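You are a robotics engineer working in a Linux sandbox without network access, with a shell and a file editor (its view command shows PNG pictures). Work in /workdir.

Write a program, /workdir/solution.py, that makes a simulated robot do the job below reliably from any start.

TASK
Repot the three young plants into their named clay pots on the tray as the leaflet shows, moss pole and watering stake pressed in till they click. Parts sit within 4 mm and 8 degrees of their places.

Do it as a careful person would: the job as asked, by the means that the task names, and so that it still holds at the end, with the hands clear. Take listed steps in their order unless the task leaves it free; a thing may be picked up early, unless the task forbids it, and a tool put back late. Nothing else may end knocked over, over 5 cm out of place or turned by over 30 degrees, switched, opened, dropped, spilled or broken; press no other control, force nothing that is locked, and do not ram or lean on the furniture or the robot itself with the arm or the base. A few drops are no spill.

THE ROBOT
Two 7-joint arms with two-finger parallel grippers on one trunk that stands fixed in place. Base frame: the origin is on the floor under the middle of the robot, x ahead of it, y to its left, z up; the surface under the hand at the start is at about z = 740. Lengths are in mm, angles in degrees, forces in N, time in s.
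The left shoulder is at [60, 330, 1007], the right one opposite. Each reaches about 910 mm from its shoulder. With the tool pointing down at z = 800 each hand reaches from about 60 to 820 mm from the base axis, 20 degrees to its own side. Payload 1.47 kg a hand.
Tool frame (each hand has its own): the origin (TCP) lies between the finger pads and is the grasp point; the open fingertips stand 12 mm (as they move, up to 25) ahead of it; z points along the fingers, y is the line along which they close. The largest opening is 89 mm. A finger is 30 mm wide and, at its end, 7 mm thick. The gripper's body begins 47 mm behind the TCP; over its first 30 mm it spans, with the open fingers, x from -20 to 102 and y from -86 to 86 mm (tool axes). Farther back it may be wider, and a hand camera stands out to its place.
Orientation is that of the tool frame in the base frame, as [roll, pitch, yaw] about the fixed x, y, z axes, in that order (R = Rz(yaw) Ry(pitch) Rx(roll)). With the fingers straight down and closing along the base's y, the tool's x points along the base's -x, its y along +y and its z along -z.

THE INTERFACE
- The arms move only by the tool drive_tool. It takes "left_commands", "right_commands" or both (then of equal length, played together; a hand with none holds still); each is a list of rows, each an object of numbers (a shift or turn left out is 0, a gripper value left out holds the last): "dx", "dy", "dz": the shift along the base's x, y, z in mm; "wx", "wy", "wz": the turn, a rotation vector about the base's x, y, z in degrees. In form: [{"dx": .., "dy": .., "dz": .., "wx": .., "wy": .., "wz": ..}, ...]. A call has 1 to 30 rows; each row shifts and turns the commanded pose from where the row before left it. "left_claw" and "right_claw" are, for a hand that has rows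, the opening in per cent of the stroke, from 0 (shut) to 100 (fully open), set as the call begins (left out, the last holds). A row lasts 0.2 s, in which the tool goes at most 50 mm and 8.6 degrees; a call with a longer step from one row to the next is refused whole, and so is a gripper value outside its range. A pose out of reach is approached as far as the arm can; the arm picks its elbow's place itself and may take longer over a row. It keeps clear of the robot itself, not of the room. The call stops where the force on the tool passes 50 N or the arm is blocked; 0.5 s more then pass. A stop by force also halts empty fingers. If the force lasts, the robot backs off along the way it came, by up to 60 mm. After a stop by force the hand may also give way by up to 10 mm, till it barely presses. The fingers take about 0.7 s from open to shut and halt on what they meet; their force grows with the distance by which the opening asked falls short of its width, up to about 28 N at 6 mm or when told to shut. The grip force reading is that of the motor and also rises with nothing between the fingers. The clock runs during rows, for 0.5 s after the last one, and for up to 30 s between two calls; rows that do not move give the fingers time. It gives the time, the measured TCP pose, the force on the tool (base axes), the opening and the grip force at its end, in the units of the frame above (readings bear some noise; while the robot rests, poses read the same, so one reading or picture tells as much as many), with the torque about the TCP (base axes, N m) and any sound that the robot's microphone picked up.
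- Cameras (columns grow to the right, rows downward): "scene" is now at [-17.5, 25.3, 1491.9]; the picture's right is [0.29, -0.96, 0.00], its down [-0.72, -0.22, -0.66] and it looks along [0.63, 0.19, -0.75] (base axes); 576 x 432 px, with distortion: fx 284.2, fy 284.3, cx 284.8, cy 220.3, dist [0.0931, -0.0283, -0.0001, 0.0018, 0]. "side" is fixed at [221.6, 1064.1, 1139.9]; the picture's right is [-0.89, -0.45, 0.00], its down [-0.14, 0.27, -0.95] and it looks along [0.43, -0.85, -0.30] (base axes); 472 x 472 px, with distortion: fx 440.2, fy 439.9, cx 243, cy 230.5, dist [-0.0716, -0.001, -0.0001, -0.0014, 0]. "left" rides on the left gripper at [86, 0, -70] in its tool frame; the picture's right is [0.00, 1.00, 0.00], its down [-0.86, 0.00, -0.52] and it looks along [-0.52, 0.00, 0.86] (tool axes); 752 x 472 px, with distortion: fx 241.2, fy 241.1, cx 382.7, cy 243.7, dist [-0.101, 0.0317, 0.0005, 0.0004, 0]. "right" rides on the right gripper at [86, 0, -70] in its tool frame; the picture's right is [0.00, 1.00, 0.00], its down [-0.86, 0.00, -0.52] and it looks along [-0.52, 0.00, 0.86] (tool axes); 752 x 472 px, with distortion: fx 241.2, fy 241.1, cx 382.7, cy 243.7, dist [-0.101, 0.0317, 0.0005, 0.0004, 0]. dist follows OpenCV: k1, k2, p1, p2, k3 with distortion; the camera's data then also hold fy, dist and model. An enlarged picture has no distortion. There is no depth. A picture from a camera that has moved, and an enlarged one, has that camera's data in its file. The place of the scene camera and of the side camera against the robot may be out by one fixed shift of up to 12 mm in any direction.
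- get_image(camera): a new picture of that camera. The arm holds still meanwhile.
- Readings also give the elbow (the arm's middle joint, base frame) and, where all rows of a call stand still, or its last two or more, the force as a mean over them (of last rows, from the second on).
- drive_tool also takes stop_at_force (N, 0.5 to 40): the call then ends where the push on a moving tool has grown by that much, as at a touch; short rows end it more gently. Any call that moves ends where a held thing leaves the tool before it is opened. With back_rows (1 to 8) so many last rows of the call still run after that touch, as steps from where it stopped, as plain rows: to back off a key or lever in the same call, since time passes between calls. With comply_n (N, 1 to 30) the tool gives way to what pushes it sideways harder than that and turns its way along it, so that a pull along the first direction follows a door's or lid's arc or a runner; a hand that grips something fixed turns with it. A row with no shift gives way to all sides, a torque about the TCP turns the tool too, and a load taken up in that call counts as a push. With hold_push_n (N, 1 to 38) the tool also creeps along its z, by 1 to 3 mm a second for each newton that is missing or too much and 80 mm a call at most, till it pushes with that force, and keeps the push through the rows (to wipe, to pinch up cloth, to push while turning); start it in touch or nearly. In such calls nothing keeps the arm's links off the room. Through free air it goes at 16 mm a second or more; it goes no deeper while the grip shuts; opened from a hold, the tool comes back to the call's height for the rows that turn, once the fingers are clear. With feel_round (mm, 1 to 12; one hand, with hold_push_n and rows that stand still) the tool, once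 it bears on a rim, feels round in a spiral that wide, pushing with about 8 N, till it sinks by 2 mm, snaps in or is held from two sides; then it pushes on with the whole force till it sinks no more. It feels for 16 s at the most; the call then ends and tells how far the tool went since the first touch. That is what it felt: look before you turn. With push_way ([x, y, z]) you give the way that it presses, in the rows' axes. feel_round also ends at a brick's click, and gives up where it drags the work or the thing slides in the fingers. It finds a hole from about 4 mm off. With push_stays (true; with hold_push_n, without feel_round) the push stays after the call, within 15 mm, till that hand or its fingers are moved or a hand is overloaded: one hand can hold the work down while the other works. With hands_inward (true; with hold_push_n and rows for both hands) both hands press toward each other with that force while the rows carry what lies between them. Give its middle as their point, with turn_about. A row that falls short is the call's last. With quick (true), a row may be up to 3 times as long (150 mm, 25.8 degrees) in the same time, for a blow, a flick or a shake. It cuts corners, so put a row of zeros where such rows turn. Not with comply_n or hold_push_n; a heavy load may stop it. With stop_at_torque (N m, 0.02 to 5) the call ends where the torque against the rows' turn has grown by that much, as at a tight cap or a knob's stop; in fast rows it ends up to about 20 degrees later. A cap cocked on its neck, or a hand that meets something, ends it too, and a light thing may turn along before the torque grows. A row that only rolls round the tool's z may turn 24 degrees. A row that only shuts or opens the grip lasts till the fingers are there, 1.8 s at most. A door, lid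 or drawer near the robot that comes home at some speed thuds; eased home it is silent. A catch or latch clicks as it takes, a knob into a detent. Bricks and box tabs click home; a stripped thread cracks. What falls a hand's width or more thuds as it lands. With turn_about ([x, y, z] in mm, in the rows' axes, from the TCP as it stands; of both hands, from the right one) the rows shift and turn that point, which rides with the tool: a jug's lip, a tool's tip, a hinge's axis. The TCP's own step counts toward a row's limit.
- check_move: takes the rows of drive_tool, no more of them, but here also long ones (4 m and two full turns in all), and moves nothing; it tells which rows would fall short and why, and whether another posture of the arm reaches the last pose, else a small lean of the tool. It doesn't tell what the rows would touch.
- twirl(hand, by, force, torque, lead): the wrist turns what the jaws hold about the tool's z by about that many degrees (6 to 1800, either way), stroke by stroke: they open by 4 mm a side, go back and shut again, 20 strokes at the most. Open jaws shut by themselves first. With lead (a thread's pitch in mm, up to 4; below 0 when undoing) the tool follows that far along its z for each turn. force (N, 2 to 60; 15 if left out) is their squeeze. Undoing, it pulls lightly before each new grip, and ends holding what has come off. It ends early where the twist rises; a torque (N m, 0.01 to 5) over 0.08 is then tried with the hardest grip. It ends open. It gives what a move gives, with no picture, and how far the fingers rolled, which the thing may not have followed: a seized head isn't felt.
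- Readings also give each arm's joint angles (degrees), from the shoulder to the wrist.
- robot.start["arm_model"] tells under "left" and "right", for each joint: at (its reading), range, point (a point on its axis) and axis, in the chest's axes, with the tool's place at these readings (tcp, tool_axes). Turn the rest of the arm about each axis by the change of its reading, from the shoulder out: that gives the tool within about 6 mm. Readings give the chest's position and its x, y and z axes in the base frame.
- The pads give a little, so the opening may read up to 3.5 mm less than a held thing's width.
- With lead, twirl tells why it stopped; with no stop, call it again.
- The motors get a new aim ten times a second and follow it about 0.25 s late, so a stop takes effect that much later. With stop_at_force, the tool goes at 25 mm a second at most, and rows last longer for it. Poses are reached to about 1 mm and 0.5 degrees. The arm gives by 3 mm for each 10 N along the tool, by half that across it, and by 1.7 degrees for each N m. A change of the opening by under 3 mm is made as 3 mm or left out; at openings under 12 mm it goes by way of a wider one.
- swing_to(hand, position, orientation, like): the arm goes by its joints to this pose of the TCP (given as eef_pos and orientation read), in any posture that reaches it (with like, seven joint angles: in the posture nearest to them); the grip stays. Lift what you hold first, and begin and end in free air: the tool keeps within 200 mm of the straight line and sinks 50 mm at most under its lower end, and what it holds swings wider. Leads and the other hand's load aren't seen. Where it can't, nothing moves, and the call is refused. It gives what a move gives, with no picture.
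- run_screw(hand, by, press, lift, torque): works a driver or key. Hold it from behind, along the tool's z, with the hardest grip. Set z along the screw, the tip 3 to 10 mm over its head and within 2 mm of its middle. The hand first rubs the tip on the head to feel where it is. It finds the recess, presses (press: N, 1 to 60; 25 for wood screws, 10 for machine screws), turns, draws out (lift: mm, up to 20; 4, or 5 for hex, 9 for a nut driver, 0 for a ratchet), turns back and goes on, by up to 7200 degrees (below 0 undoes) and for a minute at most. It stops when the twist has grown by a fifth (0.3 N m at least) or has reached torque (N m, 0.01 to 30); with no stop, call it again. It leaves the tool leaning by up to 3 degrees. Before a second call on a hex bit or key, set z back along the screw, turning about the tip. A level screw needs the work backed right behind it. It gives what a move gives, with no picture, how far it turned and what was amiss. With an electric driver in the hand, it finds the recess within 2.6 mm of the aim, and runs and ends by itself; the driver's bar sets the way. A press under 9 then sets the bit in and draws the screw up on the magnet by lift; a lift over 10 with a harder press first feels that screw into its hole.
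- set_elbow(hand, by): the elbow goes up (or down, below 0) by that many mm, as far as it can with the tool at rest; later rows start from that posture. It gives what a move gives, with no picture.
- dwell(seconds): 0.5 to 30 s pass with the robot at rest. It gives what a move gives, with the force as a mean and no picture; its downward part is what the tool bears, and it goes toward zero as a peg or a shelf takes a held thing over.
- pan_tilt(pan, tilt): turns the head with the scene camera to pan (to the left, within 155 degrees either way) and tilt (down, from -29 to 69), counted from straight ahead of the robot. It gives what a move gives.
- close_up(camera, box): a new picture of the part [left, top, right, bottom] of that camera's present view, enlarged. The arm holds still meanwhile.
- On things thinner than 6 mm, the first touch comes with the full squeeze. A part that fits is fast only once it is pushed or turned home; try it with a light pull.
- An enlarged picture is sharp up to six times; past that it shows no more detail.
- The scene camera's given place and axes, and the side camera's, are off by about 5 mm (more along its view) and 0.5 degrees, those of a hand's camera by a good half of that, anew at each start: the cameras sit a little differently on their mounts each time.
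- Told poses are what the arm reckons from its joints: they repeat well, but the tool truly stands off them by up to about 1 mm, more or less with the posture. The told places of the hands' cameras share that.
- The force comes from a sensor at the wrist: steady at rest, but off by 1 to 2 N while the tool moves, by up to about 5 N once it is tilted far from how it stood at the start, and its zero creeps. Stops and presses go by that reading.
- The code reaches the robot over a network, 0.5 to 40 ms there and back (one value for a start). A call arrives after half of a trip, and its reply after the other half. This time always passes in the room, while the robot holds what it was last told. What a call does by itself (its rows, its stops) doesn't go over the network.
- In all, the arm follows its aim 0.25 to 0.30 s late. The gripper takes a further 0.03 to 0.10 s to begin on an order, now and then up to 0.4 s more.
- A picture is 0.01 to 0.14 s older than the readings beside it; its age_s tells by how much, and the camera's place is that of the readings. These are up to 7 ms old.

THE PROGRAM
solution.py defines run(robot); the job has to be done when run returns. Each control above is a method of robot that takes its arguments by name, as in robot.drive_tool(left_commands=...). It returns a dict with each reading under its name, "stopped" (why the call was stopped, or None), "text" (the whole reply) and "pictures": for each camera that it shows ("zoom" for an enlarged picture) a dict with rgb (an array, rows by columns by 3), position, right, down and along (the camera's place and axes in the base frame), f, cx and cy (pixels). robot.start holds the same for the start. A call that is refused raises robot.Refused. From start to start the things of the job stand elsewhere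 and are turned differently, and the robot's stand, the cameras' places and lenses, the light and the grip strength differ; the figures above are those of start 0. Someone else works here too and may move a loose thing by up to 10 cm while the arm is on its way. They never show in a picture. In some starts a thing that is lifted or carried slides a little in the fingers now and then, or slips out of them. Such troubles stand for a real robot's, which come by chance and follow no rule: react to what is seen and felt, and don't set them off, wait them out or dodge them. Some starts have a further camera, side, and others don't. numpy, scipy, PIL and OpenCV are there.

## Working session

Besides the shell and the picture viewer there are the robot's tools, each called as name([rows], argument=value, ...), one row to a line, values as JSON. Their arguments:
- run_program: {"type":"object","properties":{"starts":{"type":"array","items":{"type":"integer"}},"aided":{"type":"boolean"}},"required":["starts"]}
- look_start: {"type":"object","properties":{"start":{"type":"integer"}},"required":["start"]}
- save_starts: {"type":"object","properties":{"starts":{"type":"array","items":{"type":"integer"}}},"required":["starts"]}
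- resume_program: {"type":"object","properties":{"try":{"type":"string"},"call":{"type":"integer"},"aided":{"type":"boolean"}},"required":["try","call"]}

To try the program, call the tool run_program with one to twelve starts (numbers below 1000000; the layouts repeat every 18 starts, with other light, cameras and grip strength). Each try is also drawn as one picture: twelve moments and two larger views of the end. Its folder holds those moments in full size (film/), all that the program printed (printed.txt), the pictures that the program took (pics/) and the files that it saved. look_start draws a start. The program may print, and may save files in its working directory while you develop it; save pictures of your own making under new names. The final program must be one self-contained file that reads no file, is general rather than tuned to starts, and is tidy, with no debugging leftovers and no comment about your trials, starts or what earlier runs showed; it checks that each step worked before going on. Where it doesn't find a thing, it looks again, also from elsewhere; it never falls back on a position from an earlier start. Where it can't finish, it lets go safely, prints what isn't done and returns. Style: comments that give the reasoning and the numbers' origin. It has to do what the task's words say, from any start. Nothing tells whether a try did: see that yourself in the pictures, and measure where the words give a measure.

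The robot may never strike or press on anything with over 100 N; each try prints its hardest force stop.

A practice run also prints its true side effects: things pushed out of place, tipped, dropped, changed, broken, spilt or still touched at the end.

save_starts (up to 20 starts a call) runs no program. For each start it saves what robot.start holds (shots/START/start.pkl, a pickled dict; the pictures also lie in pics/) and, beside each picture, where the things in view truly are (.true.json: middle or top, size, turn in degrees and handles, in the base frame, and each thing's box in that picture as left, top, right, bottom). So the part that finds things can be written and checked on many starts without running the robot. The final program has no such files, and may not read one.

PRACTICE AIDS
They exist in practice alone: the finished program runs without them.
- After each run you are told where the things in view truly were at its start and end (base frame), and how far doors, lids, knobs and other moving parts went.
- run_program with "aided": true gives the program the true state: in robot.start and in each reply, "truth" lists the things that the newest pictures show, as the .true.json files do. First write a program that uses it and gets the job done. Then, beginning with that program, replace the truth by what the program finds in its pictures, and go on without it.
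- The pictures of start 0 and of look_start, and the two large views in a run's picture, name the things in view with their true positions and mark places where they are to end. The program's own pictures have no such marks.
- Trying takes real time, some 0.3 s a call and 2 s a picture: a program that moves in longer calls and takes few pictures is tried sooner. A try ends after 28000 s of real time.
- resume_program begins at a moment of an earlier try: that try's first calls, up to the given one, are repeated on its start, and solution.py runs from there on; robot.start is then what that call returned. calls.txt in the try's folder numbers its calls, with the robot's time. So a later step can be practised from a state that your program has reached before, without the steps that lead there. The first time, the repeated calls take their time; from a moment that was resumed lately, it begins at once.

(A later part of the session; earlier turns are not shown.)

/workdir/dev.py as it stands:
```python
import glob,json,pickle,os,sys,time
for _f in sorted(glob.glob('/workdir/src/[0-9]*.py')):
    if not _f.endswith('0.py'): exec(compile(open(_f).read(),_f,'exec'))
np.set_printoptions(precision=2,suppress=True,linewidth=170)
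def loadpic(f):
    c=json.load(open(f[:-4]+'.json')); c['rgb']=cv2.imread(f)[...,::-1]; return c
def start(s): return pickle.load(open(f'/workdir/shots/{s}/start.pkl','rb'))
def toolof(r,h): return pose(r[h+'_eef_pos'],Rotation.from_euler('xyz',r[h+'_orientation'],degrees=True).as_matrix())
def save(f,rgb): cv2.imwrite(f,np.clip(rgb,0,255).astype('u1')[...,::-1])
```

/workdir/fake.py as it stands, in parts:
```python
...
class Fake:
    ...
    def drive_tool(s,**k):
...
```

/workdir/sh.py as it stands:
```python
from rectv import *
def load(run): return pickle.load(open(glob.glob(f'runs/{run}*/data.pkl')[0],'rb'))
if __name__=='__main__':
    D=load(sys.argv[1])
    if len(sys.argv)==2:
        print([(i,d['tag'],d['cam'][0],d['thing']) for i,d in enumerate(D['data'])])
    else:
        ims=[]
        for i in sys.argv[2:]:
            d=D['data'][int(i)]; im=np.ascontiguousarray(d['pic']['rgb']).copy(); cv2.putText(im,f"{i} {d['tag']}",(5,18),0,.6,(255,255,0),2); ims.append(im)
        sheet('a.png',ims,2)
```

```bash
cd /workdir; ls runs; ls runs/021*; sed -E 's/\{"(left|right) joints allow[^}]*\}//' runs/021*/log.txt | cut -c1-220; tail -50 runs/021*/calls.txt | cut -c1-250
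```

```text
002_start0
003_start0
004_start0
005_start0
006_start0
007_start0
008_start0
008_start11
009_start0
010_start2
011_start2
012_start2
013_start2
014_start2
015_start2
016_start2
017_start2
018_start2
019_start2
020_start2
021_start2
calls.txt
data.pkl
film
film.png
log.txt
pics
printed.txt
solution.py
--- entry monstera right t 298.6 [ 764.2 -168.6  864.1] F [3.8 0.9 2.8] M [-0.31  0.31  0.34] op 54.7 0.1 [  -1.   46.    1.   96.  120.   63. -141.]   
   truth monstera [812.0, -101.0, 861.0] [87.0, 100.0, 225.0] yaw 6.0 tilt 0 [748.0, 973.0] | belief [811.  -91.9 748. ] 6.0 diff [0. 0. 0.]
gripped az 44 tilt 85 camup 1 right t 303.9 [ 808.4 -114.   858.2] F [3.7 0.6 2.7] M [-0.27  0.33  0.34] op 31.9 27.8 [   5.   55.    2.   81.  122.   55. -137.]  {'left_mean force': [0.05, 0.12, -0.56], 'right_mean forc
lifted right t 307.2 [ 808.4 -113.4  963.5] F [3.8 0.7 0.8] M [-0.34  0.31  0.35] op 31.9 27.2 [   7.   43.   -0.   84.  118.   52. -128.]   
   truth monstera [811.0, -100.0, 966.0] [87.0, 100.0, 225.0] yaw 6.0 tilt 1 [852.0, 1079.0] | belief [811.1 -91.5 853.3] 5.9 diff [-1.   0.6 -1.3]
above right t 311.8 [ 441.1 -119.3  890.3] F [ 4.8  2.  -2. ] M [-0.02  0.01  0.74] op 31.5 26.7 [  -0.   38.   -1.  106.   58.  106. -143.]   
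   truth monstera [430.0, -112.0, 893.0] [87.0, 100.0, 225.0] yaw 80.0 tilt 3 [778.0, 1008.0] | belief [ 420.3 -110.9  780.1] 79.8 diff [ 0.7  0.5 -2.1]
near right t 314.7 [ 440.5 -118.8  886.2] F [ 5.   2.1 -1.8] M [-0.04  0.    0.77] op 31.5 26.6 [  -0.   38.   -1.  106.   58.  106. -144.]   
seated [ 0.  -0.1  0.2] right t 318.2 [ 440.6 -118.7  850.4] F [ 4.9  2.2 -1.9] M [-0.04  0.01  0.77] op 31.5 25.9 [  -0.   43.   -0.  104.   57.  104. -146.] stopped in row 15 (right hand): the force on the tool changed
out right t 322.6 [ 480.2 -176.4  856.3] F [ 4.8  2.1 -0.3] M [0.02 0.07 0.74] op 62.7 0.1 [  -6.   48.   -1.   93.   53.  111. -143.]   
   truth monstera [434.0, -109.0, 853.0] [87.0, 100.0, 225.0] yaw 80.0 tilt 0 [740.0, 965.0] | belief [ 419.9 -110.4  740.2] 79.9 diff [ 5.   3.  -0.2]
--- entry monstera right t 333.4 [402.2 -44.4 884.8] F [-0.6  0.6  2.3] M [0.21 0.11 0.03] op 54.7 0.1 [ 44.  28.  22. 108. -53.  96. 142.]   
   truth monstera [434.0, -109.0, 853.0] [87.0, 100.0, 225.0] yaw 80.0 tilt 0 [740.0, 965.0] | belief [ 424.9 -107.4  740. ] 80.0 diff [0. 0. 0.]
gripped az -140 tilt 59 camup 1 right t 339.9 [433.  -96.9 850.6] F [-0.6  0.5  2.6] M [0.13 0.21 0.  ] op 31.2 28.0 [ 39.  27.  19. 116. -57.  87. 143.]  {'left_mean force': [0.0, -0.14, -0.4], 'right_mean force': [-0.6
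lifted right t 342.6 [432.9 -96.6 890.4] F [-0.5  0.7  0.6] M [0.22 0.13 0.02] op 30.0 27.9 [ 39.  22.  20. 116. -56.  90. 140.]   
   truth monstera [435.0, -109.0, 894.0] [87.0, 100.0, 225.0] yaw 78.0 tilt 7 [774.0, 1013.0] | belief [ 426.3 -107.6  779.7] 80.1 diff [-0.3  0.5 -5.7]
above right t 347.1 [408.8 175.6 890.8] F [1.6 0.2 0. ] M [-0.16  0.33  0.1 ] op 30.0 28.3 [  34.   19.   24.  121. -133.   27.  132.]   
   truth monstera [420.0, 181.0, 894.0] [87.0, 100.0, 225.0] yaw 177.0 tilt 6 [775.0, 1013.0] | belief [420.5 168.4 780.3] 179.7 diff [-1.   3.4 -5.3]
near right t 349.0 [408.2 176.1 886.8] F [1.9 0.  0.1] M [-0.16  0.36  0.16] op 30.0 28.5 [  34.   20.   24.  121. -136.   27.  134.]   
seated [1.2 0.7 1.2] right t 352.5 [409.5 176.8 851.8] F [1.9 0.2 0.2] M [-0.18  0.36  0.13] op 30.0 27.8 [  34.   25.   25.  121. -141.   32.  138.] stopped in row 15 (right hand): the force on the tool changed by as mu
out right t 356.9 [363.  137.5 886. ] F [1.9 0.2 1.9] M [-0.16  0.33  0.13] op 62.7 0.0 [  33.   11.   27.  133. -137.   30.  140.]   
   truth monstera [412.0, 191.0, 853.0] [87.0, 100.0, 225.0] yaw 178.0 tilt 0 [740.0, 965.0] | belief [422.6 171.2 741.3] -179.8 diff [-10.9  10.6  -1.3]
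--- entry monstera left t 370.1 [469.  249.7 855.2] F [1.  0.3 0.5] M [ 0.06 -0.03 -0.03] op 54.7 0.0 [ -33.   61.   32.   80.   23.  114. -145.]   
   truth monstera [412.0, 191.0, 853.0] [87.0, 100.0, 225.0] yaw 178.0 tilt 0 [740.0, 965.0] | belief [411.7 181.8 740. ] 178.0 diff [0. 0. 0.]
gripped az 44 tilt 85 camup 1 left t 377.2 [417.1 203.5 849.8] F [0.9 0.5 0.3] M [ 0.02 -0.03 -0.03] op 31.9 28.5 [ -33.   53.   33.   98.   26.  104. -150.]  {'left_mean force': [0.82, 0.42, 0.33], 'right_mean force': [
lifted left t 379.9 [417.8 203.5 890.8] F [ 0.9  0.3 -1.4] M [ 0.09 -0.05 -0.03] op 31.5 27.3 [ -35.   48.   35.  100.   28.  106. -148.]   
   truth monstera [413.0, 191.0, 894.0] [87.0, 100.0, 225.0] yaw 178.0 tilt 1 [780.0, 1007.0] | belief [413.3 182.2 780.9] 178.0 diff [-0.6 -0.4 -0.9]
above left t 384.1 [685.4 344.9 971.3] F [ 0.3  1.2 -2.6] M [-0.06 -0.04 -0.14] op 31.2 26.5 [ -48.   27.   32.  115.   98.   60. -149.]   
   truth monstera [698.0, 340.0, 975.0] [87.0, 100.0, 225.0] yaw -90.0 tilt 4 [858.0, 1091.0] | belief [707.4 339.7 861.6] -90.2 diff [-0.2  0.3 -3.6]
near left t 386.9 [686.3 344.3 902.8] F [ 0.6  1.1 -2.5] M [-0.05 -0.03 -0.16] op 31.2 26.4 [ -46.   36.   30.  113.   99.   60. -157.]   
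seated [ 0.9  0.1 23. ] left t 388.9 [687.  344.8 889.8] F [ 0.8  1.1 -1. ] M [-0.06 -0.12 -0.15] op 31.2 26.2 [ -45.   38.   29.  112.   99.   60. -159.] stopped in row 7 (left hand): the force on the tool changed by as
out left t 393.3 [638.4 395.2 895.5] F [ 0.5  1.1 -0.8] M [-0.08 -0.09 -0.14] op 63.1 0.0 [ -52.   33.   26.  118.   94.   67. -158.]   
   truth monstera [693.0, 336.0, 892.0] [87.0, 100.0, 225.0] yaw -90.0 tilt 1 [779.0, 1006.0] | belief [709.7 339.8 780.2] -90.2 diff [-7.5 -3.8 -1.2]
--- entry moss pole left t 402.8 [ 541.    33.1 1006.9] F [ 0.   0.5 -0.8] M [-0.07 -0.08 -0.05] op 51.3 0.0 [ 12.  -3.  22. 128. -55.  22.  74.]   
   truth moss pole [594.0, 27.0, 857.0] [25.0, 25.0, 222.0] yaw -96.0 tilt 0 [746.0, 968.0] | belief [594.  27. 746.] -96.0 diff [0. 0. 0.]
gripped az 89 tilt 45 camup 1 left t 409.4 [590.9  27.6 957.1] F [ 0.1  0.4 -0.3] M [-0.05 -0.05 -0.03] op 24.7 27.8 [ 12.  11.  20. 120. -71.  21.  85.]  {'left_mean force': [0.14, 0.49, -0.51], 'right_mean force': [-0.
lifted left t 412.2 [ 590.2   27.1 1008. ] F [ 0.1  0.5 -1.2] M [-0.06 -0.09 -0.05] op 24.7 27.9 [ 10.   6.  22. 119. -57.  24.  72.]   
   truth moss pole [593.0, 27.0, 908.0] [25.0, 25.0, 222.0] yaw -96.0 tilt 0 [797.0, 1019.0] | belief [593.3  26.5 796.9] -96.0 diff [-0.3  0.5  0.1]
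above left t 416.6 [ 721.5  335.8 1234.7] F [ 0.   0.5 -1.5] M [-0.03 -0.11 -0.06] op 24.7 27.7 [ -4.   8.   8.  83. -19.  47.  26.]   
   truth moss pole [725.0, 336.0, 1135.0] [25.0, 25.0, 222.0] yaw -75.0 tilt 1 [1023.0, 1246.0] | belief [ 724.9  335.3 1023.6] -75.0 diff [ 0.1  0.7 -0.6]
near left t 421.1 [ 721.6  335.  1074.6] F [ 0.   0.4 -1.1] M [-0.03 -0.08 -0.06] op 24.7 27.6 [ -3.   9.   4. 107. -31.  23.  39.]   
seated [ 0.7 -0.4  2.3] left t 425.0 [ 721.8  335.  1032.4] F [0.  0.1 0.2] M [-0.06 -0.12 -0.03] op 24.7 27.9 [ -2.  12.   2. 110. -37.  18.  46.] stopped in row 17 (left hand): the force on the tool changed by as much 
seated [ -0.1  -0.  -12.5] left t 427.4 [ 721.   335.4 1017.6] F [ 0.   0.5 -0.8] M [-0.02 -0.06 -0.05] op 24.7 27.8 [ -1.  13.   0. 111. -40.  16.  49.]   
seated [  0.   -0.  -12.4] left t 428.3 [ 721.1  335.4 1017.7] F [ 0.   0.4 -0.8] M [-0.04 -0.02 -0.03] op 24.7 27.8 [ -1.  13.   0. 111. -40.  16.  49.]   
seated [  0.   -0.  -11.5] left t 429.2 [ 721.1  335.4 1018.6] F [ 0.   0.4 -1. ] M [-0.02 -0.03 -0.03] op 24.7 28.0 [ -1.  13.   0. 111. -40.  16.  49.]   
seated [  0.   -0.  -11.6] left t 430.2 [ 721.1  335.4 1018.5] F [ 0.   0.4 -1. ] M [-0.02 -0.06 -0.04] op 24.7 27.4 [ -1.  13.   0. 111. -40.  16.  49.]   
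out left t 434.4 [ 673.   321.9 1066.8] F [-0.1  0.5 -0.7] M [-0.05 -0.09 -0.05] op 39.1 0.1 [ -1.   1.   2. 118. -35.  21.  45.]   
   truth moss pole [727.0, 338.0, 909.0] [25.0, 25.0, 222.0] yaw -75.0 tilt 0 [798.0, 1021.0] | belief [723.9 335.9 807.4] -74.8 diff [ 3.1  2.1 -9.4]
--- entry watering stake left t 442.6 [517.6  43.  929.1] F [ 0.2  0.1 -0.5] M [-0.02  0.01  0.  ] op 54.3 0.1 [ 15.   6.  17. 121.  -1.  38.  -3.]   
   truth watering stake [534.0, 33.0, 808.0] [28.0, 28.0, 124.0] yaw -96.0 tilt 0 [746.0, 870.0] | belief [534.  33. 746.] -96.0 diff [0. 0. 0.]
gripped az 59 tilt 15 camup 1 left t 448.2 [532.7  33.9 861.1] F [ 0.1  0.  -0.3] M [-0.04 -0.01 -0.01] op 27.7 27.8 [ 17.  16.  15. 121.  -6.  28.  -1.]  {'left_mean force': [0.15, 0.09, -0.26], 'right_mean force': [-0.
lifted left t 451.1 [533.2  34.  911.1] F [ 0.2  0.2 -0.9] M [-0.05  0.01 -0.02] op 27.7 27.8 [ 16.  11.  16. 118.  -4.  36.  -2.]   
   truth watering stake [535.0, 33.0, 858.0] [28.0, 28.0, 124.0] yaw -96.0 tilt 0 [796.0, 920.0] | belief [534.3  33.2 796. ] -95.5 diff [ 0.7 -0.2  0. ]
above left t 453.7 [694.9  90.4 982.9] F [ 0.1  0.1 -0.7] M [-0.02  0.    0.  ] op 27.7 28.2 [14. 30. 10. 78. -6. 57.  3.]   
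   truth watering stake [697.0, 90.0, 930.0] [28.0, 28.0, 124.0] yaw -81.0 tilt 0 [868.0, 992.0] | belief [696.1  89.8 867.8] -80.5 diff [0.9 0.2 0.2]
near left t 457.0 [694.1  90.3 955.8] F [ 0.1  0.1 -0.9] M [-0.03  0.   -0.01] op 27.7 27.6 [14. 31. 10. 82. -6. 52.  3.]   
seated [ 0.1 -0.1  1.8] left t 461.0 [694.9  89.9 913.9] F [0.2 0.1 0.1] M [-0.05 -0.03  0.  ] op 27.7 27.9 [14. 33.  9. 85. -7. 47.  3.] stopped in row 17 (left hand): the force on the tool changed by as much as was ask
seated [ 0.2 -0.2  1.8] left t 462.5 [695.   89.8 913.9] F [0.  0.2 0.5] M [-0.02 -0.04  0.  ] op 27.7 28.1 [14. 33.  9. 85. -7. 47.  3.] stopped in row 5 (left hand): the force on the tool changed by as much as was aske
seated [-0.1 -0.2  1.7] left t 464.1 [694.7  89.8 913.8] F [0.1 0.2 0.7] M [-0.04  0.   -0.01] op 27.7 27.8 [14. 33.  9. 86. -7. 47.  3.] stopped in row 5 (left hand): the force on the tool changed by as much as was aske
seated [ 0.3 -0.3  1.7] left t 465.8 [695.1  89.7 913.8] F [0.4 0.  0.7] M [-0.06  0.   -0.01] op 27.7 28.2 [14. 33.  9. 85. -7. 47.  3.] stopped in row 6 (left hand): the force on the tool changed by as much as was aske
seated [ 0.1 -0.1  1.7] left t 467.7 [694.9  89.9 913.8] F [0.  0.1 1.2] M [-0.05  0.   -0.01] op 27.7 28.3 [14. 33.  9. 86. -7. 47.  3.] stopped in row 7 (left hand): the force on the tool changed by as much as was aske
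out left t 471.9 [678.   96.7 980.3] F [ 0.1  0.1 -0.4] M [-0.04 -0.01  0.  ] op 42.6 0.2 [13. 26. 10. 84. -5. 55.  2.]   
   truth watering stake [697.0, 89.0, 861.0] [28.0, 28.0, 124.0] yaw -81.0 tilt 0 [799.0, 923.0] | belief [696.8  89.4 798.7] -80.8 diff [ 0.2 -0.4  0.3]
255 407.3 s drive_tool
256 408.2 s drive_tool
257 409.4 s drive_tool
258 410.9 s drive_tool
259 412.2 s drive_tool
260 412.2 s get_image
261 416.6 s drive_tool
262 416.6 s get_image
263 416.7 s close_up
264 419.2 s drive_tool
265 420.2 s drive_tool
266 421.1 s drive_tool
267 425.0 s drive_tool
268 427.4 s drive_tool
269 428.3 s drive_tool
270 429.2 s drive_tool
271 430.2 s drive_tool
272 431.1 s drive_tool
273 432.9 s drive_tool
274 434.4 s drive_tool
275 434.4 s get_image
276 437.6 s drive_tool
277 439.9 s swing_to
278 442.6 s drive_tool
279 442.6 s get_image
280 444.0 s drive_tool
281 446.1 s drive_tool
282 447.1 s drive_tool
283 448.2 s drive_tool
284 449.8 s drive_tool
285 451.1 s drive_tool
286 451.1 s get_image
287 453.7 s drive_tool
288 453.8 s get_image
289 453.8 s close_up
290 455.1 s drive_tool
291 456.1 s drive_tool
292 457.0 s drive_tool
293 461.0 s drive_tool
294 462.5 s drive_tool
295 464.1 s drive_tool
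296 465.8 s drive_tool
297 467.7 s drive_tool
298 468.6 s drive_tool
299 470.4 s drive_tool
300 471.9 s drive_tool
301 471.9 s get_image
302 473.7 s drive_tool
303 476.1 s swing_to
304 477.0 s swing_to
```

View /workdir/start0/pics/000_scene.png

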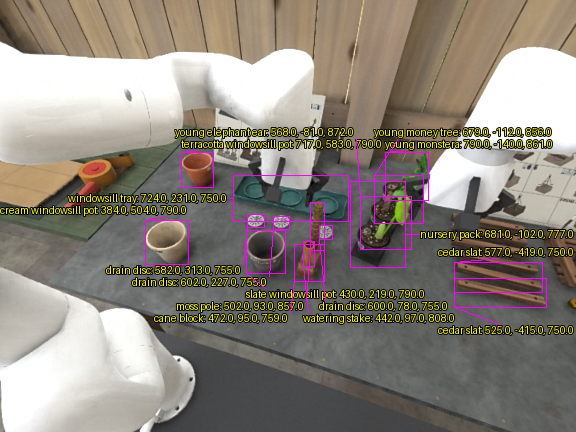

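```bash
cd /workdir; cat > solution.py <<'E'
def run(robot):
    def show(tag,r):
        print(tag, r['left_eef_pos'], r['left_contact_force'], r['stopped'], [ (t['name'],t['centre'],t['foot_top_z']) for t in r.get('truth',[]) if 'stake' in t['name']], {k:v for k,v in r.items() if 'sound' in k})
        print('   ', [l for l in r['text'].split('\n') if not l.startswith(('left_','right_','chest','head','t:'))])
    for f in (12,16,22,30,36):
        r=robot.drive_tool(left_commands=[{'dz':-1.5}]*14,stop_at_force=f); show(f,r)
    r=robot.drive_tool(left_commands=[{'dz':1.5}]*8+[{}]*3); show('pull',r)
    robot.get_image(camera='left')
E
```

```text
(no output)
```

resume_program(try="021_start2", call=293, aided=true)

```text
start 2: the program ran to its end; ended at 479 s after 7 calls; force stops 0; side effects: rp ear is still touched; rp stake is still touched; picture: runs/022_start2/film.png
truly, at the start (base frame, mm): windowsill tray middle [707.0, 206.0, 750.0], turned -90.0 degrees; terracotta windowsill pot middle [707.0, 539.0, 790.0], turned 10.0 degrees; drain disc middle [494.0, 525.0, 755.0], turned 143.0 degrees; young monstera middle [812.0, -101.0, 861.0], turned 5.0 degrees; cream windowsill pot middle [495.0, 410.0, 790.0], turned -89.0 degrees; drain disc middle [567.0, 211.0, 755.0], turned 15.0 degrees; young money tree middle [698.0, -113.0, 856.0], turned 5.0 degrees; slate windowsill pot middle [416.0, 256.0, 790.0], turned -56.0 degrees; drain disc middle [453.0, 123.0, 755.0], turned 149.0 degrees; young elephant ear middle [583.0, -123.0, 872.0], turned 5.0 degrees; moss pole middle [594.0, 27.0, 857.0], turned -96.0 degrees; watering stake middle [534.0, 33.0, 808.0], turned -96.0 degrees; cane block middle [564.0, 30.0,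 759.0], turned -96.0 degrees; cedar slat middle [525.0, -415.0, 750.0], turned -88.0 degrees; nursery pack middle [697.0, -103.0, 777.0], turned -85.0 degrees; cedar slat middle [577.0, -419.0, 750.0], turned -91.0 degrees
truly, at the end (base frame, mm): windowsill tray middle [708.0, 206.0, 750.0], turned -90.0 degrees; terracotta windowsill pot middle [708.0, 340.0, 794.0], turned 91.0 degrees; young monstera middle [696.0, 340.0, 869.0], turned -93.0 degrees; cream windowsill pot middle [707.0, 205.0, 794.0], turned -90.0 degrees; young money tree middle [697.0, 206.0, 865.0], turned -88.0 degrees; slate windowsill pot middle [707.0, 72.0, 794.0], turned -90.0 degrees; young elephant ear middle [711.0, 60.0, 881.0], turned 21.0 degrees; moss pole middle [727.0, 338.0, 909.0], turned -75.0 degrees; watering stake middle [700.0, 89.0, 859.0], turned -83.0 degrees; cane block middle [564.0, 30.0, 759.0], turned -96.0 degrees; nursery pack middle [697.0, -103.0, 777.0], turned -84.0 degrees; leaflet middle [909.0, 383.0, 873.0], turned -85.0 degrees
12 [694.8, 89.5, 913.9] [0.3, 0.3, 0.6] stopped in row 10 (left hand): the force on the tool changed by as much as was asked; the commanded pose now lies on the row's line, as far along as the tool got [('watering stake', [697.0, 89.0, 860.0], [798.0, 923.0])] {}
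    ["left joints allow a turn about the tool's z of: [200.0, -200.0]", "stopped in row 10 (left hand): the force on the tool changed by as much as was asked; the commanded pose now lies on the row's line, as far along as the tool got"]
16 [695.4, 89.9, 912.9] [0.8, -0.3, -0.1] stopped in row 12 (left hand): the force on the tool changed by as much as was asked; the commanded pose now lies on the row's line, as far along as the tool got [('watering stake', [697.0, 90.0, 860.0], [797.0, 922.0])] {}
    ["left joints allow a turn about the tool's z of: [200.0, -200.0]", 'heard: snap', "stopped in row 12 (left hand): the force on the tool changed by as much as was asked; the commanded pose now lies on the row's line, as far along as the tool got"]
22 [695.4, 90.4, 912.6] [0.3, 0.0, 0.9] stopped in row 14 (left hand): the force on the tool changed by as much as was asked; the commanded pose now lies on the row's line, as far along as the tool got [('watering stake', [697.0, 90.0, 859.0], [797.0, 922.0])] {}
    ["left joints allow a turn about the tool's z of: [200.0, -200.0]", "stopped in row 14 (left hand): the force on the tool changed by as much as was asked; the commanded pose now lies on the row's line, as far along as the tool got"]
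30 [697.0, 89.2, 912.2] [-4.9, 3.1, 23.0] None [('watering stake', [699.0, 89.0, 859.0], [797.0, 921.0])] {}
    ["left joints allow a turn about the tool's z of: [200.0, -200.0]"]
36 [700.6, 88.5, 901.1] [-3.8, 3.2, 31.6] None [('watering stake', [701.0, 89.0, 859.0], [797.0, 921.0])] {}
    ["left joints allow a turn about the tool's z of: [200.0, -200.0]"]
pull [699.7, 88.4, 900.9] [1.0, 0.6, 18.7] None [('watering stake', [700.0, 89.0, 859.0], [797.0, 921.0])] {}
    ["left joints allow a turn about the tool's z of: [200.0, -200.0]"]
```

```bash
cd /workdir; ls runs/002*/ runs/002*/pics runs/004*/ runs/005*/ runs/006*/ o1 o2 pics | head -120
```

```text
o1
o2

pics:

runs/002_start0/:
calls.txt
film
film.png
pics
printed.txt
solution.py

runs/002_start0/pics:
000_left.json
000_left.png
000_right.json
000_right.png
000_scene.json
000_scene.png
000_side.json
000_side.png
004_scene.json
004_scene.png
005_zoom.json
005_zoom.png
007_left.json
007_left.png
008_zoom.json
008_zoom.png
009_zoom.json
009_zoom.png
010_zoom.json
010_zoom.png
011_zoom.json
011_zoom.png
012_zoom.json
012_zoom.png
013_zoom.json
013_zoom.png
014_zoom.json
014_zoom.png

runs/004_start0/:
calls.txt
film
film.png
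pics
printed.txt
solution.py

runs/005_start0/:
calls.txt
film
film.png
pics
printed.txt
solution.py

runs/006_start0/:
calls.txt
film
film.png
pics
printed.txt
solution.py
```

View /workdir/runs/022_start2/film.png

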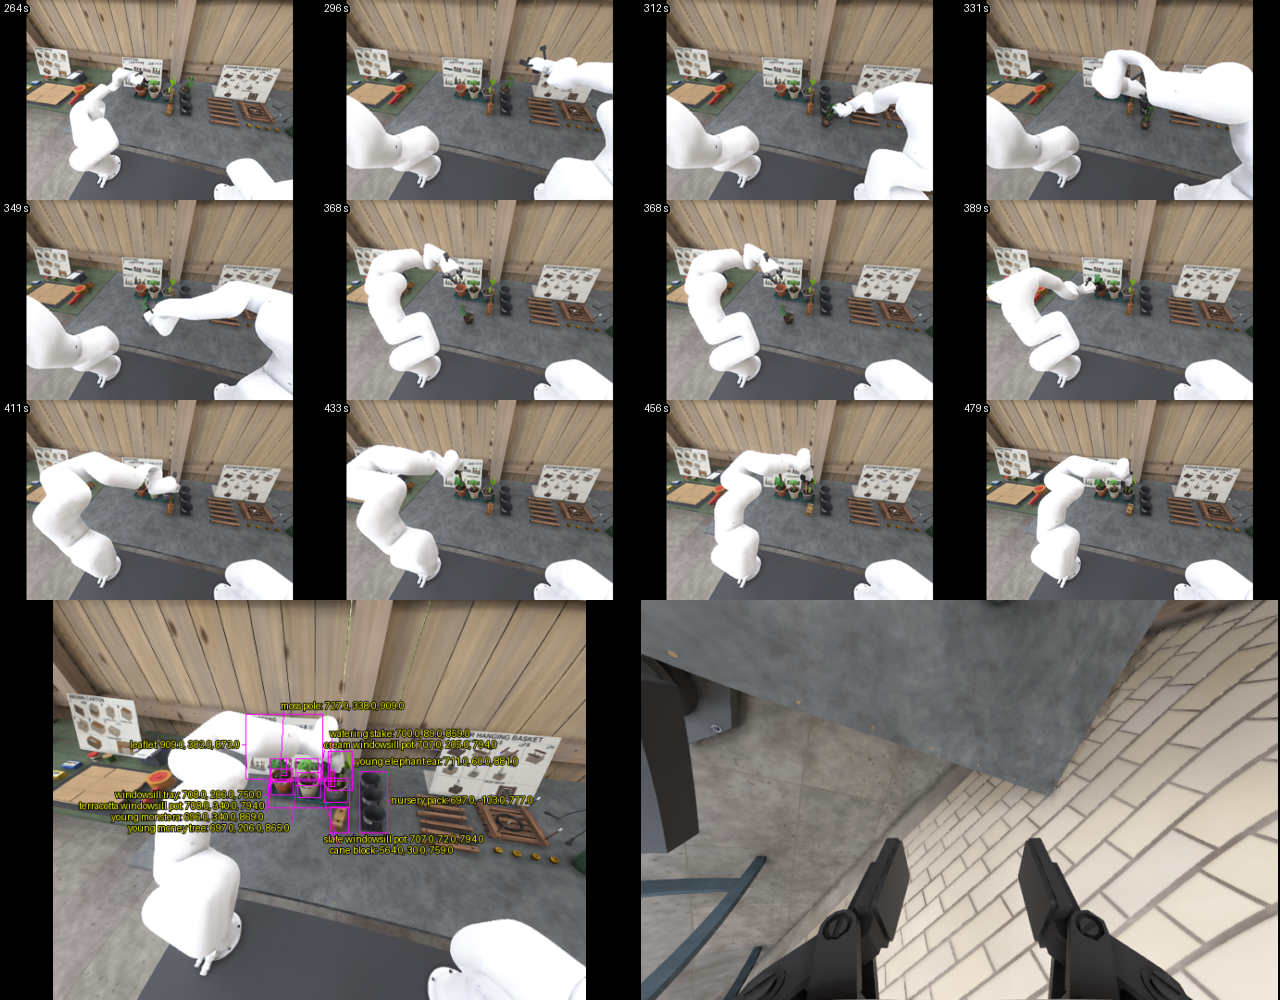

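```bash
cd /workdir; python3 - <<'E'
import cv2,numpy as np
ims=[cv2.imread(f'runs/002_start0/pics/{i:03d}_zoom.png') for i in range(8,15)]
print([i.shape for i in ims])
ims=[cv2.resize(i,(640,int(640*i.shape[0]/i.shape[1]))) for i in ims]
h=max(i.shape[0] for i in ims)
ims=[np.pad(i,((0,h-i.shape[0]),(0,0),(0,0))) for i in ims]+[np.zeros((h,640,3),'u1')]*2
cv2.imwrite('a.png',np.vstack([np.hstack(ims[k:k+3]) for k in (0,3,6)]))
E
```

```text
[(472, 752, 3), (472, 752, 3), (472, 752, 3), (472, 752, 3), (472, 752, 3), (472, 752, 3), (472, 752, 3)]
```

View /workdir/a.png

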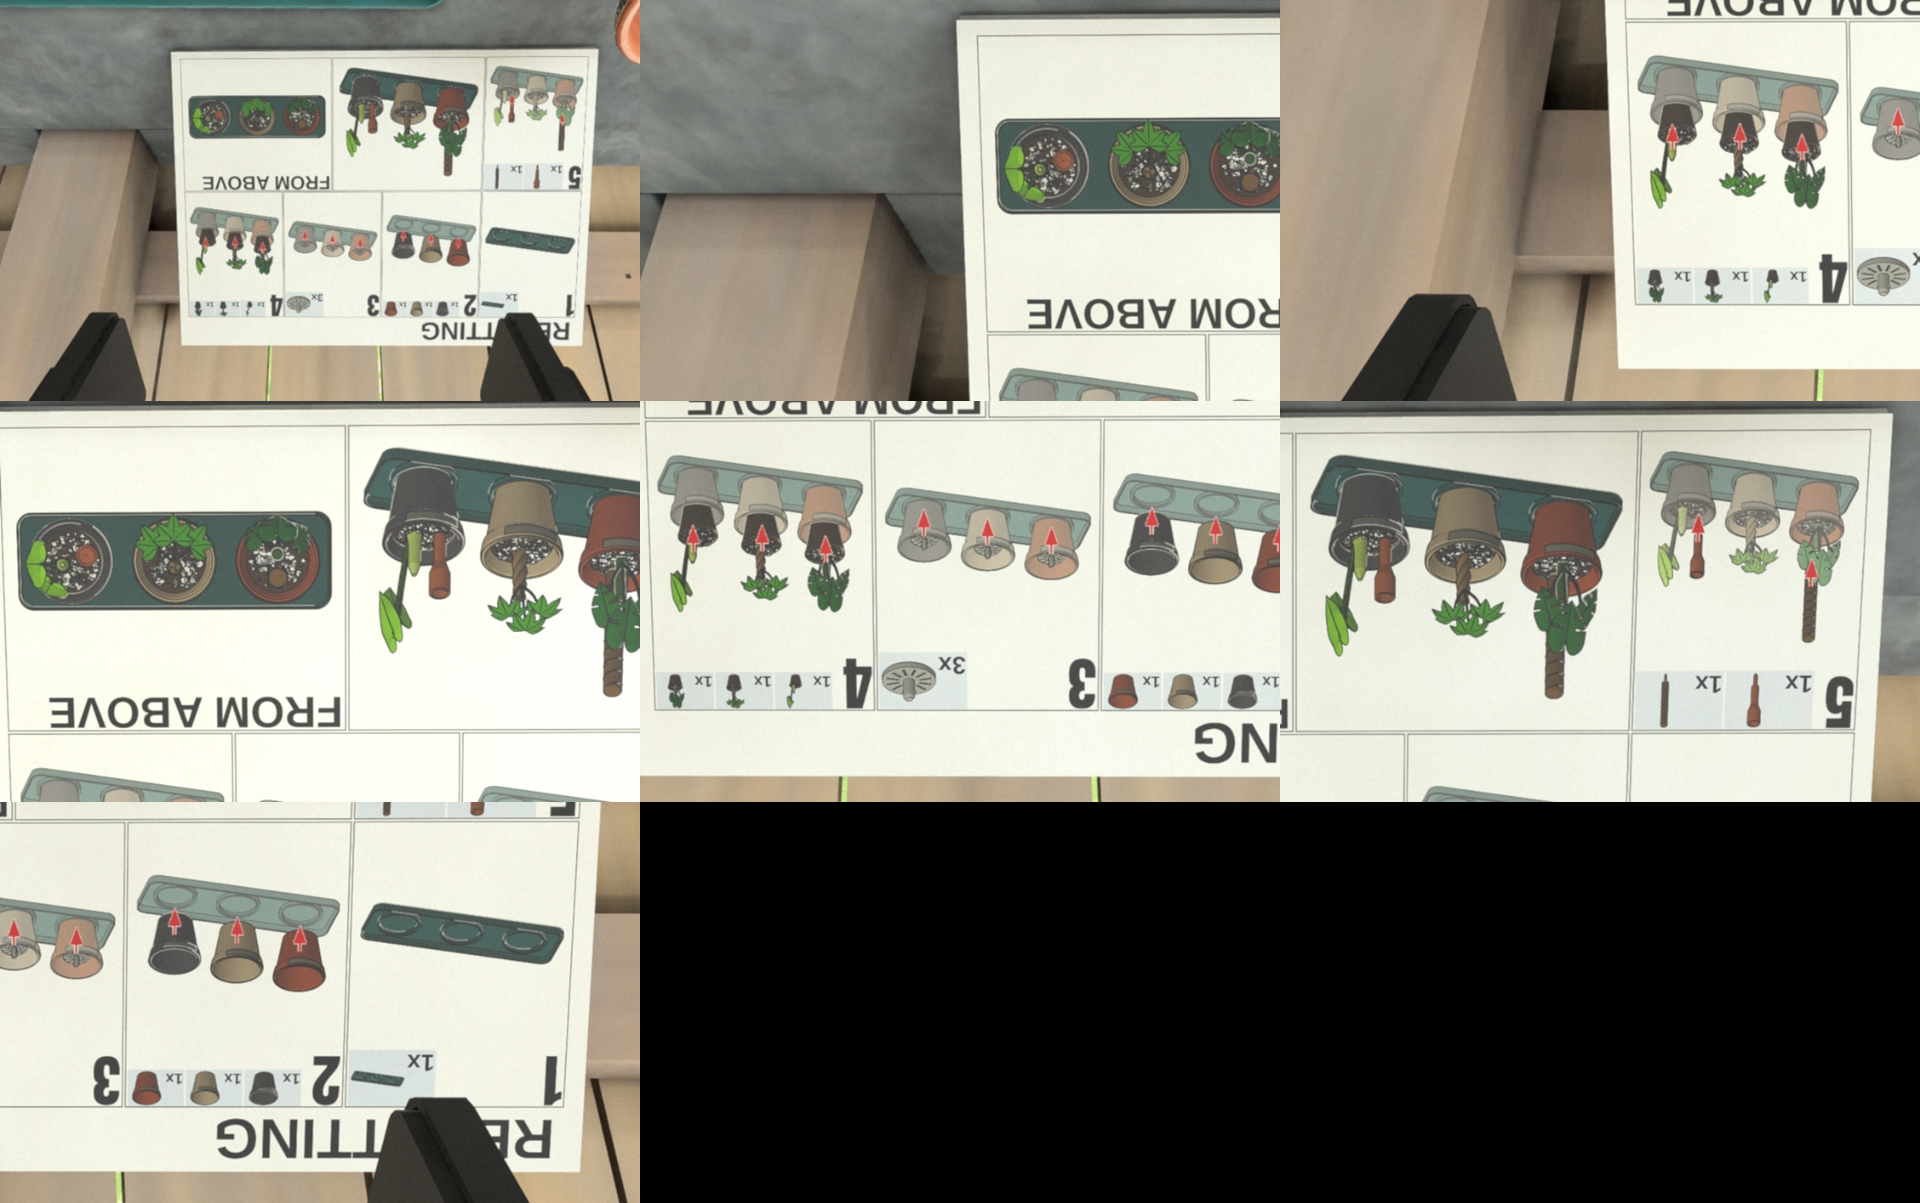

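```bash
cd /workdir; python3 sh.py 021; python3 sh.py 010; python3 sh.py 008_start11 2>&1 | tail -1; cat rectv.py; python3 sh.py 021 2 3 4 6 7 12
```

```text
[(0, 'scene', 's', None), (1, 'scene', 's', None), (2, 'entry', 'r', 9), (3, 'lifted', 'r', 9), (4, 'above', 'r', 9), (5, 'above', 's', 9), (6, 'out', 'r', 9), (7, 'entry', 'r', 9), (8, 'lifted', 'r', 9), (9, 'above', 'r', 9), (10, 'above', 's', 9), (11, 'out', 'r', 9), (12, 'entry', 'l', 9), (13, 'lifted', 'l', 9), (14, 'above', 'l', 9), (15, 'above', 's', 9), (16, 'out', 'l', 9), (17, 'entry', 'l', 12), (18, 'lifted', 'l', 12), (19, 'above', 'l', 12), (20, 'above', 's', 12), (21, 'out', 'l', 12), (22, 'entry', 'l', 13), (23, 'lifted', 'l', 13), (24, 'above', 'l', 13), (25, 'above', 's', 13), (26, 'out', 'l', 13)]
[(0, 'scene', 's', None), (1, 'entry', 'l', 3), (2, 'lifted', 'l', 3), (3, 'above', 'l', 3), (4, 'out', 'l', 3), (5, 'entry', 'l', 4), (6, 'lifted', 'l', 4), (7, 'above', 'l', 4), (8, 'out', 'l', 4), (9, 'entry', 'l', 5), (10, 'lifted', 'l', 5), (11, 'above', 'l', 5), (12, 'out', 'l', 5), (13, 'entry', 'l', 6), (14, 'lifted', 'l', 6), (15, 'above', 'l', 6), (16, 'out', 'l', 6), (17, 'entry', 'l', 7), (18, 'lifted', 'l', 7), (19, 'above', 'l', 7), (20, 'out', 'l', 7), (21, 'entry', 'l', 8), (22, 'lifted', 'l', 8), (23, 'above', 'l', 8), (24, 'out', 'l', 8), (25, 'entry', 'l', 11), (26, 'lifted', 'l', 11), (27, 'above', 'l', 11), (28, 'above', 's', 11), (29, 'out', 'l', 11), (30, 'entry', 'l', 10), (31, 'lifted', 'l', 10), (32, 'above', 'l', 10), (33, 'above', 's', 10), (34, 'out', 'l', 10), (35, 'entry', 'r', 9), (36, 'lifted', 'r', 9), (37, 'above', 'r', 9), (38, 'above', 's', 9)]
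KeyError: 'thing'
from dev import *
def rect(v,o,a,b,ra,rb,S=5,gain=1):
    g=np.stack(np.meshgrid(np.arange(*ra,1/S),np.arange(rb[1],rb[0],-1/S)),-1); P=np.array(o,float)+g[...,:1]*np.array(a)+g[...,1:]*np.array(b)
    im=np.clip(cv2.remap(v.rgb,v.pixels(P).astype('f4'),None,cv2.INTER_CUBIC)*1.*gain,0,255).astype('u1'); ov=im.copy()
    for t in range(-300,300,10):
        x=int(round((t-ra[0])*S)); y=int(round((rb[1]-t)*S)); cv2.line(ov,(x,0),(x,9999),(0,255,255)); cv2.line(ov,(0,y),(9999,y),(0,255,255))
    im=cv2.addWeighted(im,.72,ov,.28,0)
    for t in range(-300,300,20):
        x=int(round((t-ra[0])*S)); y=int(round((rb[1]-t)*S)); cv2.putText(im,str(t),(x+1,10),0,.38,(255,255,0)); cv2.putText(im,str(t),(0,y-1),0,.38,(255,255,0))
    return im
def side(v,c,ra,rb,**k):
    d=unit((np.array(c)-v.eye)*(1,1,0)); return rect(v,c,np.cross(d,UP),UP,ra,rb,**k)
def top(v,c,r,**k): return rect(v,c,(0,-1,0),(1,0,0),(-r,r),(-r,r),**k)
def sheet(f,ims,cols=3):
    rows=[]
    for k in range(0,len(ims),cols):
        H=max(i.shape[0] for i in ims[k:k+cols]); rows.append(np.hstack([np.pad(i,((0,H-i.shape[0]),(0,4),(0,0))) for i in ims[k:k+cols]]))
    W=max(r.shape[1] for r in rows); save(f,np.vstack([np.pad(r,((0,4),(0,W-r.shape[1]),(0,0))) for r in rows]))
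```

View /workdir/a.png

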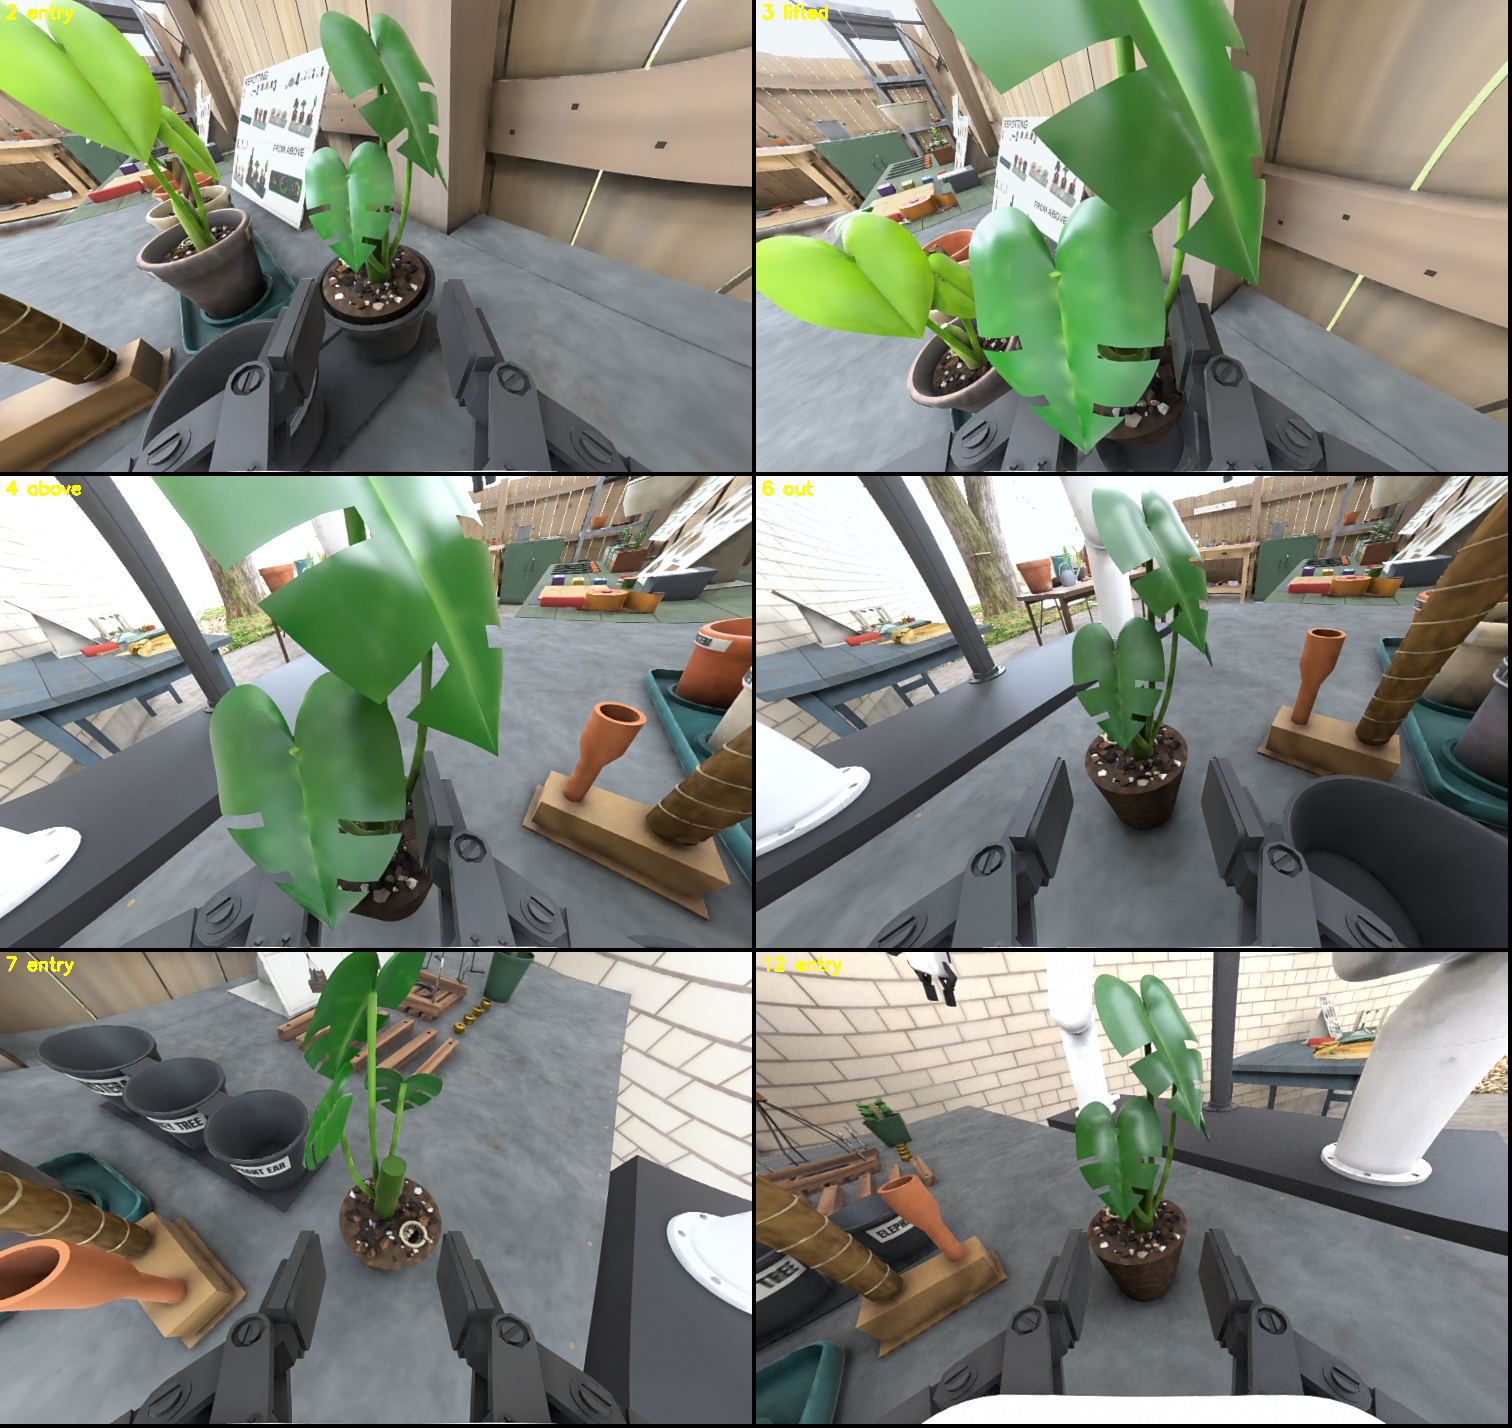

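```bash
cd /workdir; python3 sh.py 021 17 19 21 22 24 26; mv a.png b.png; python3 sh.py 010 1 3 13 15 25 27 30 32
```

```text
(no output)
```

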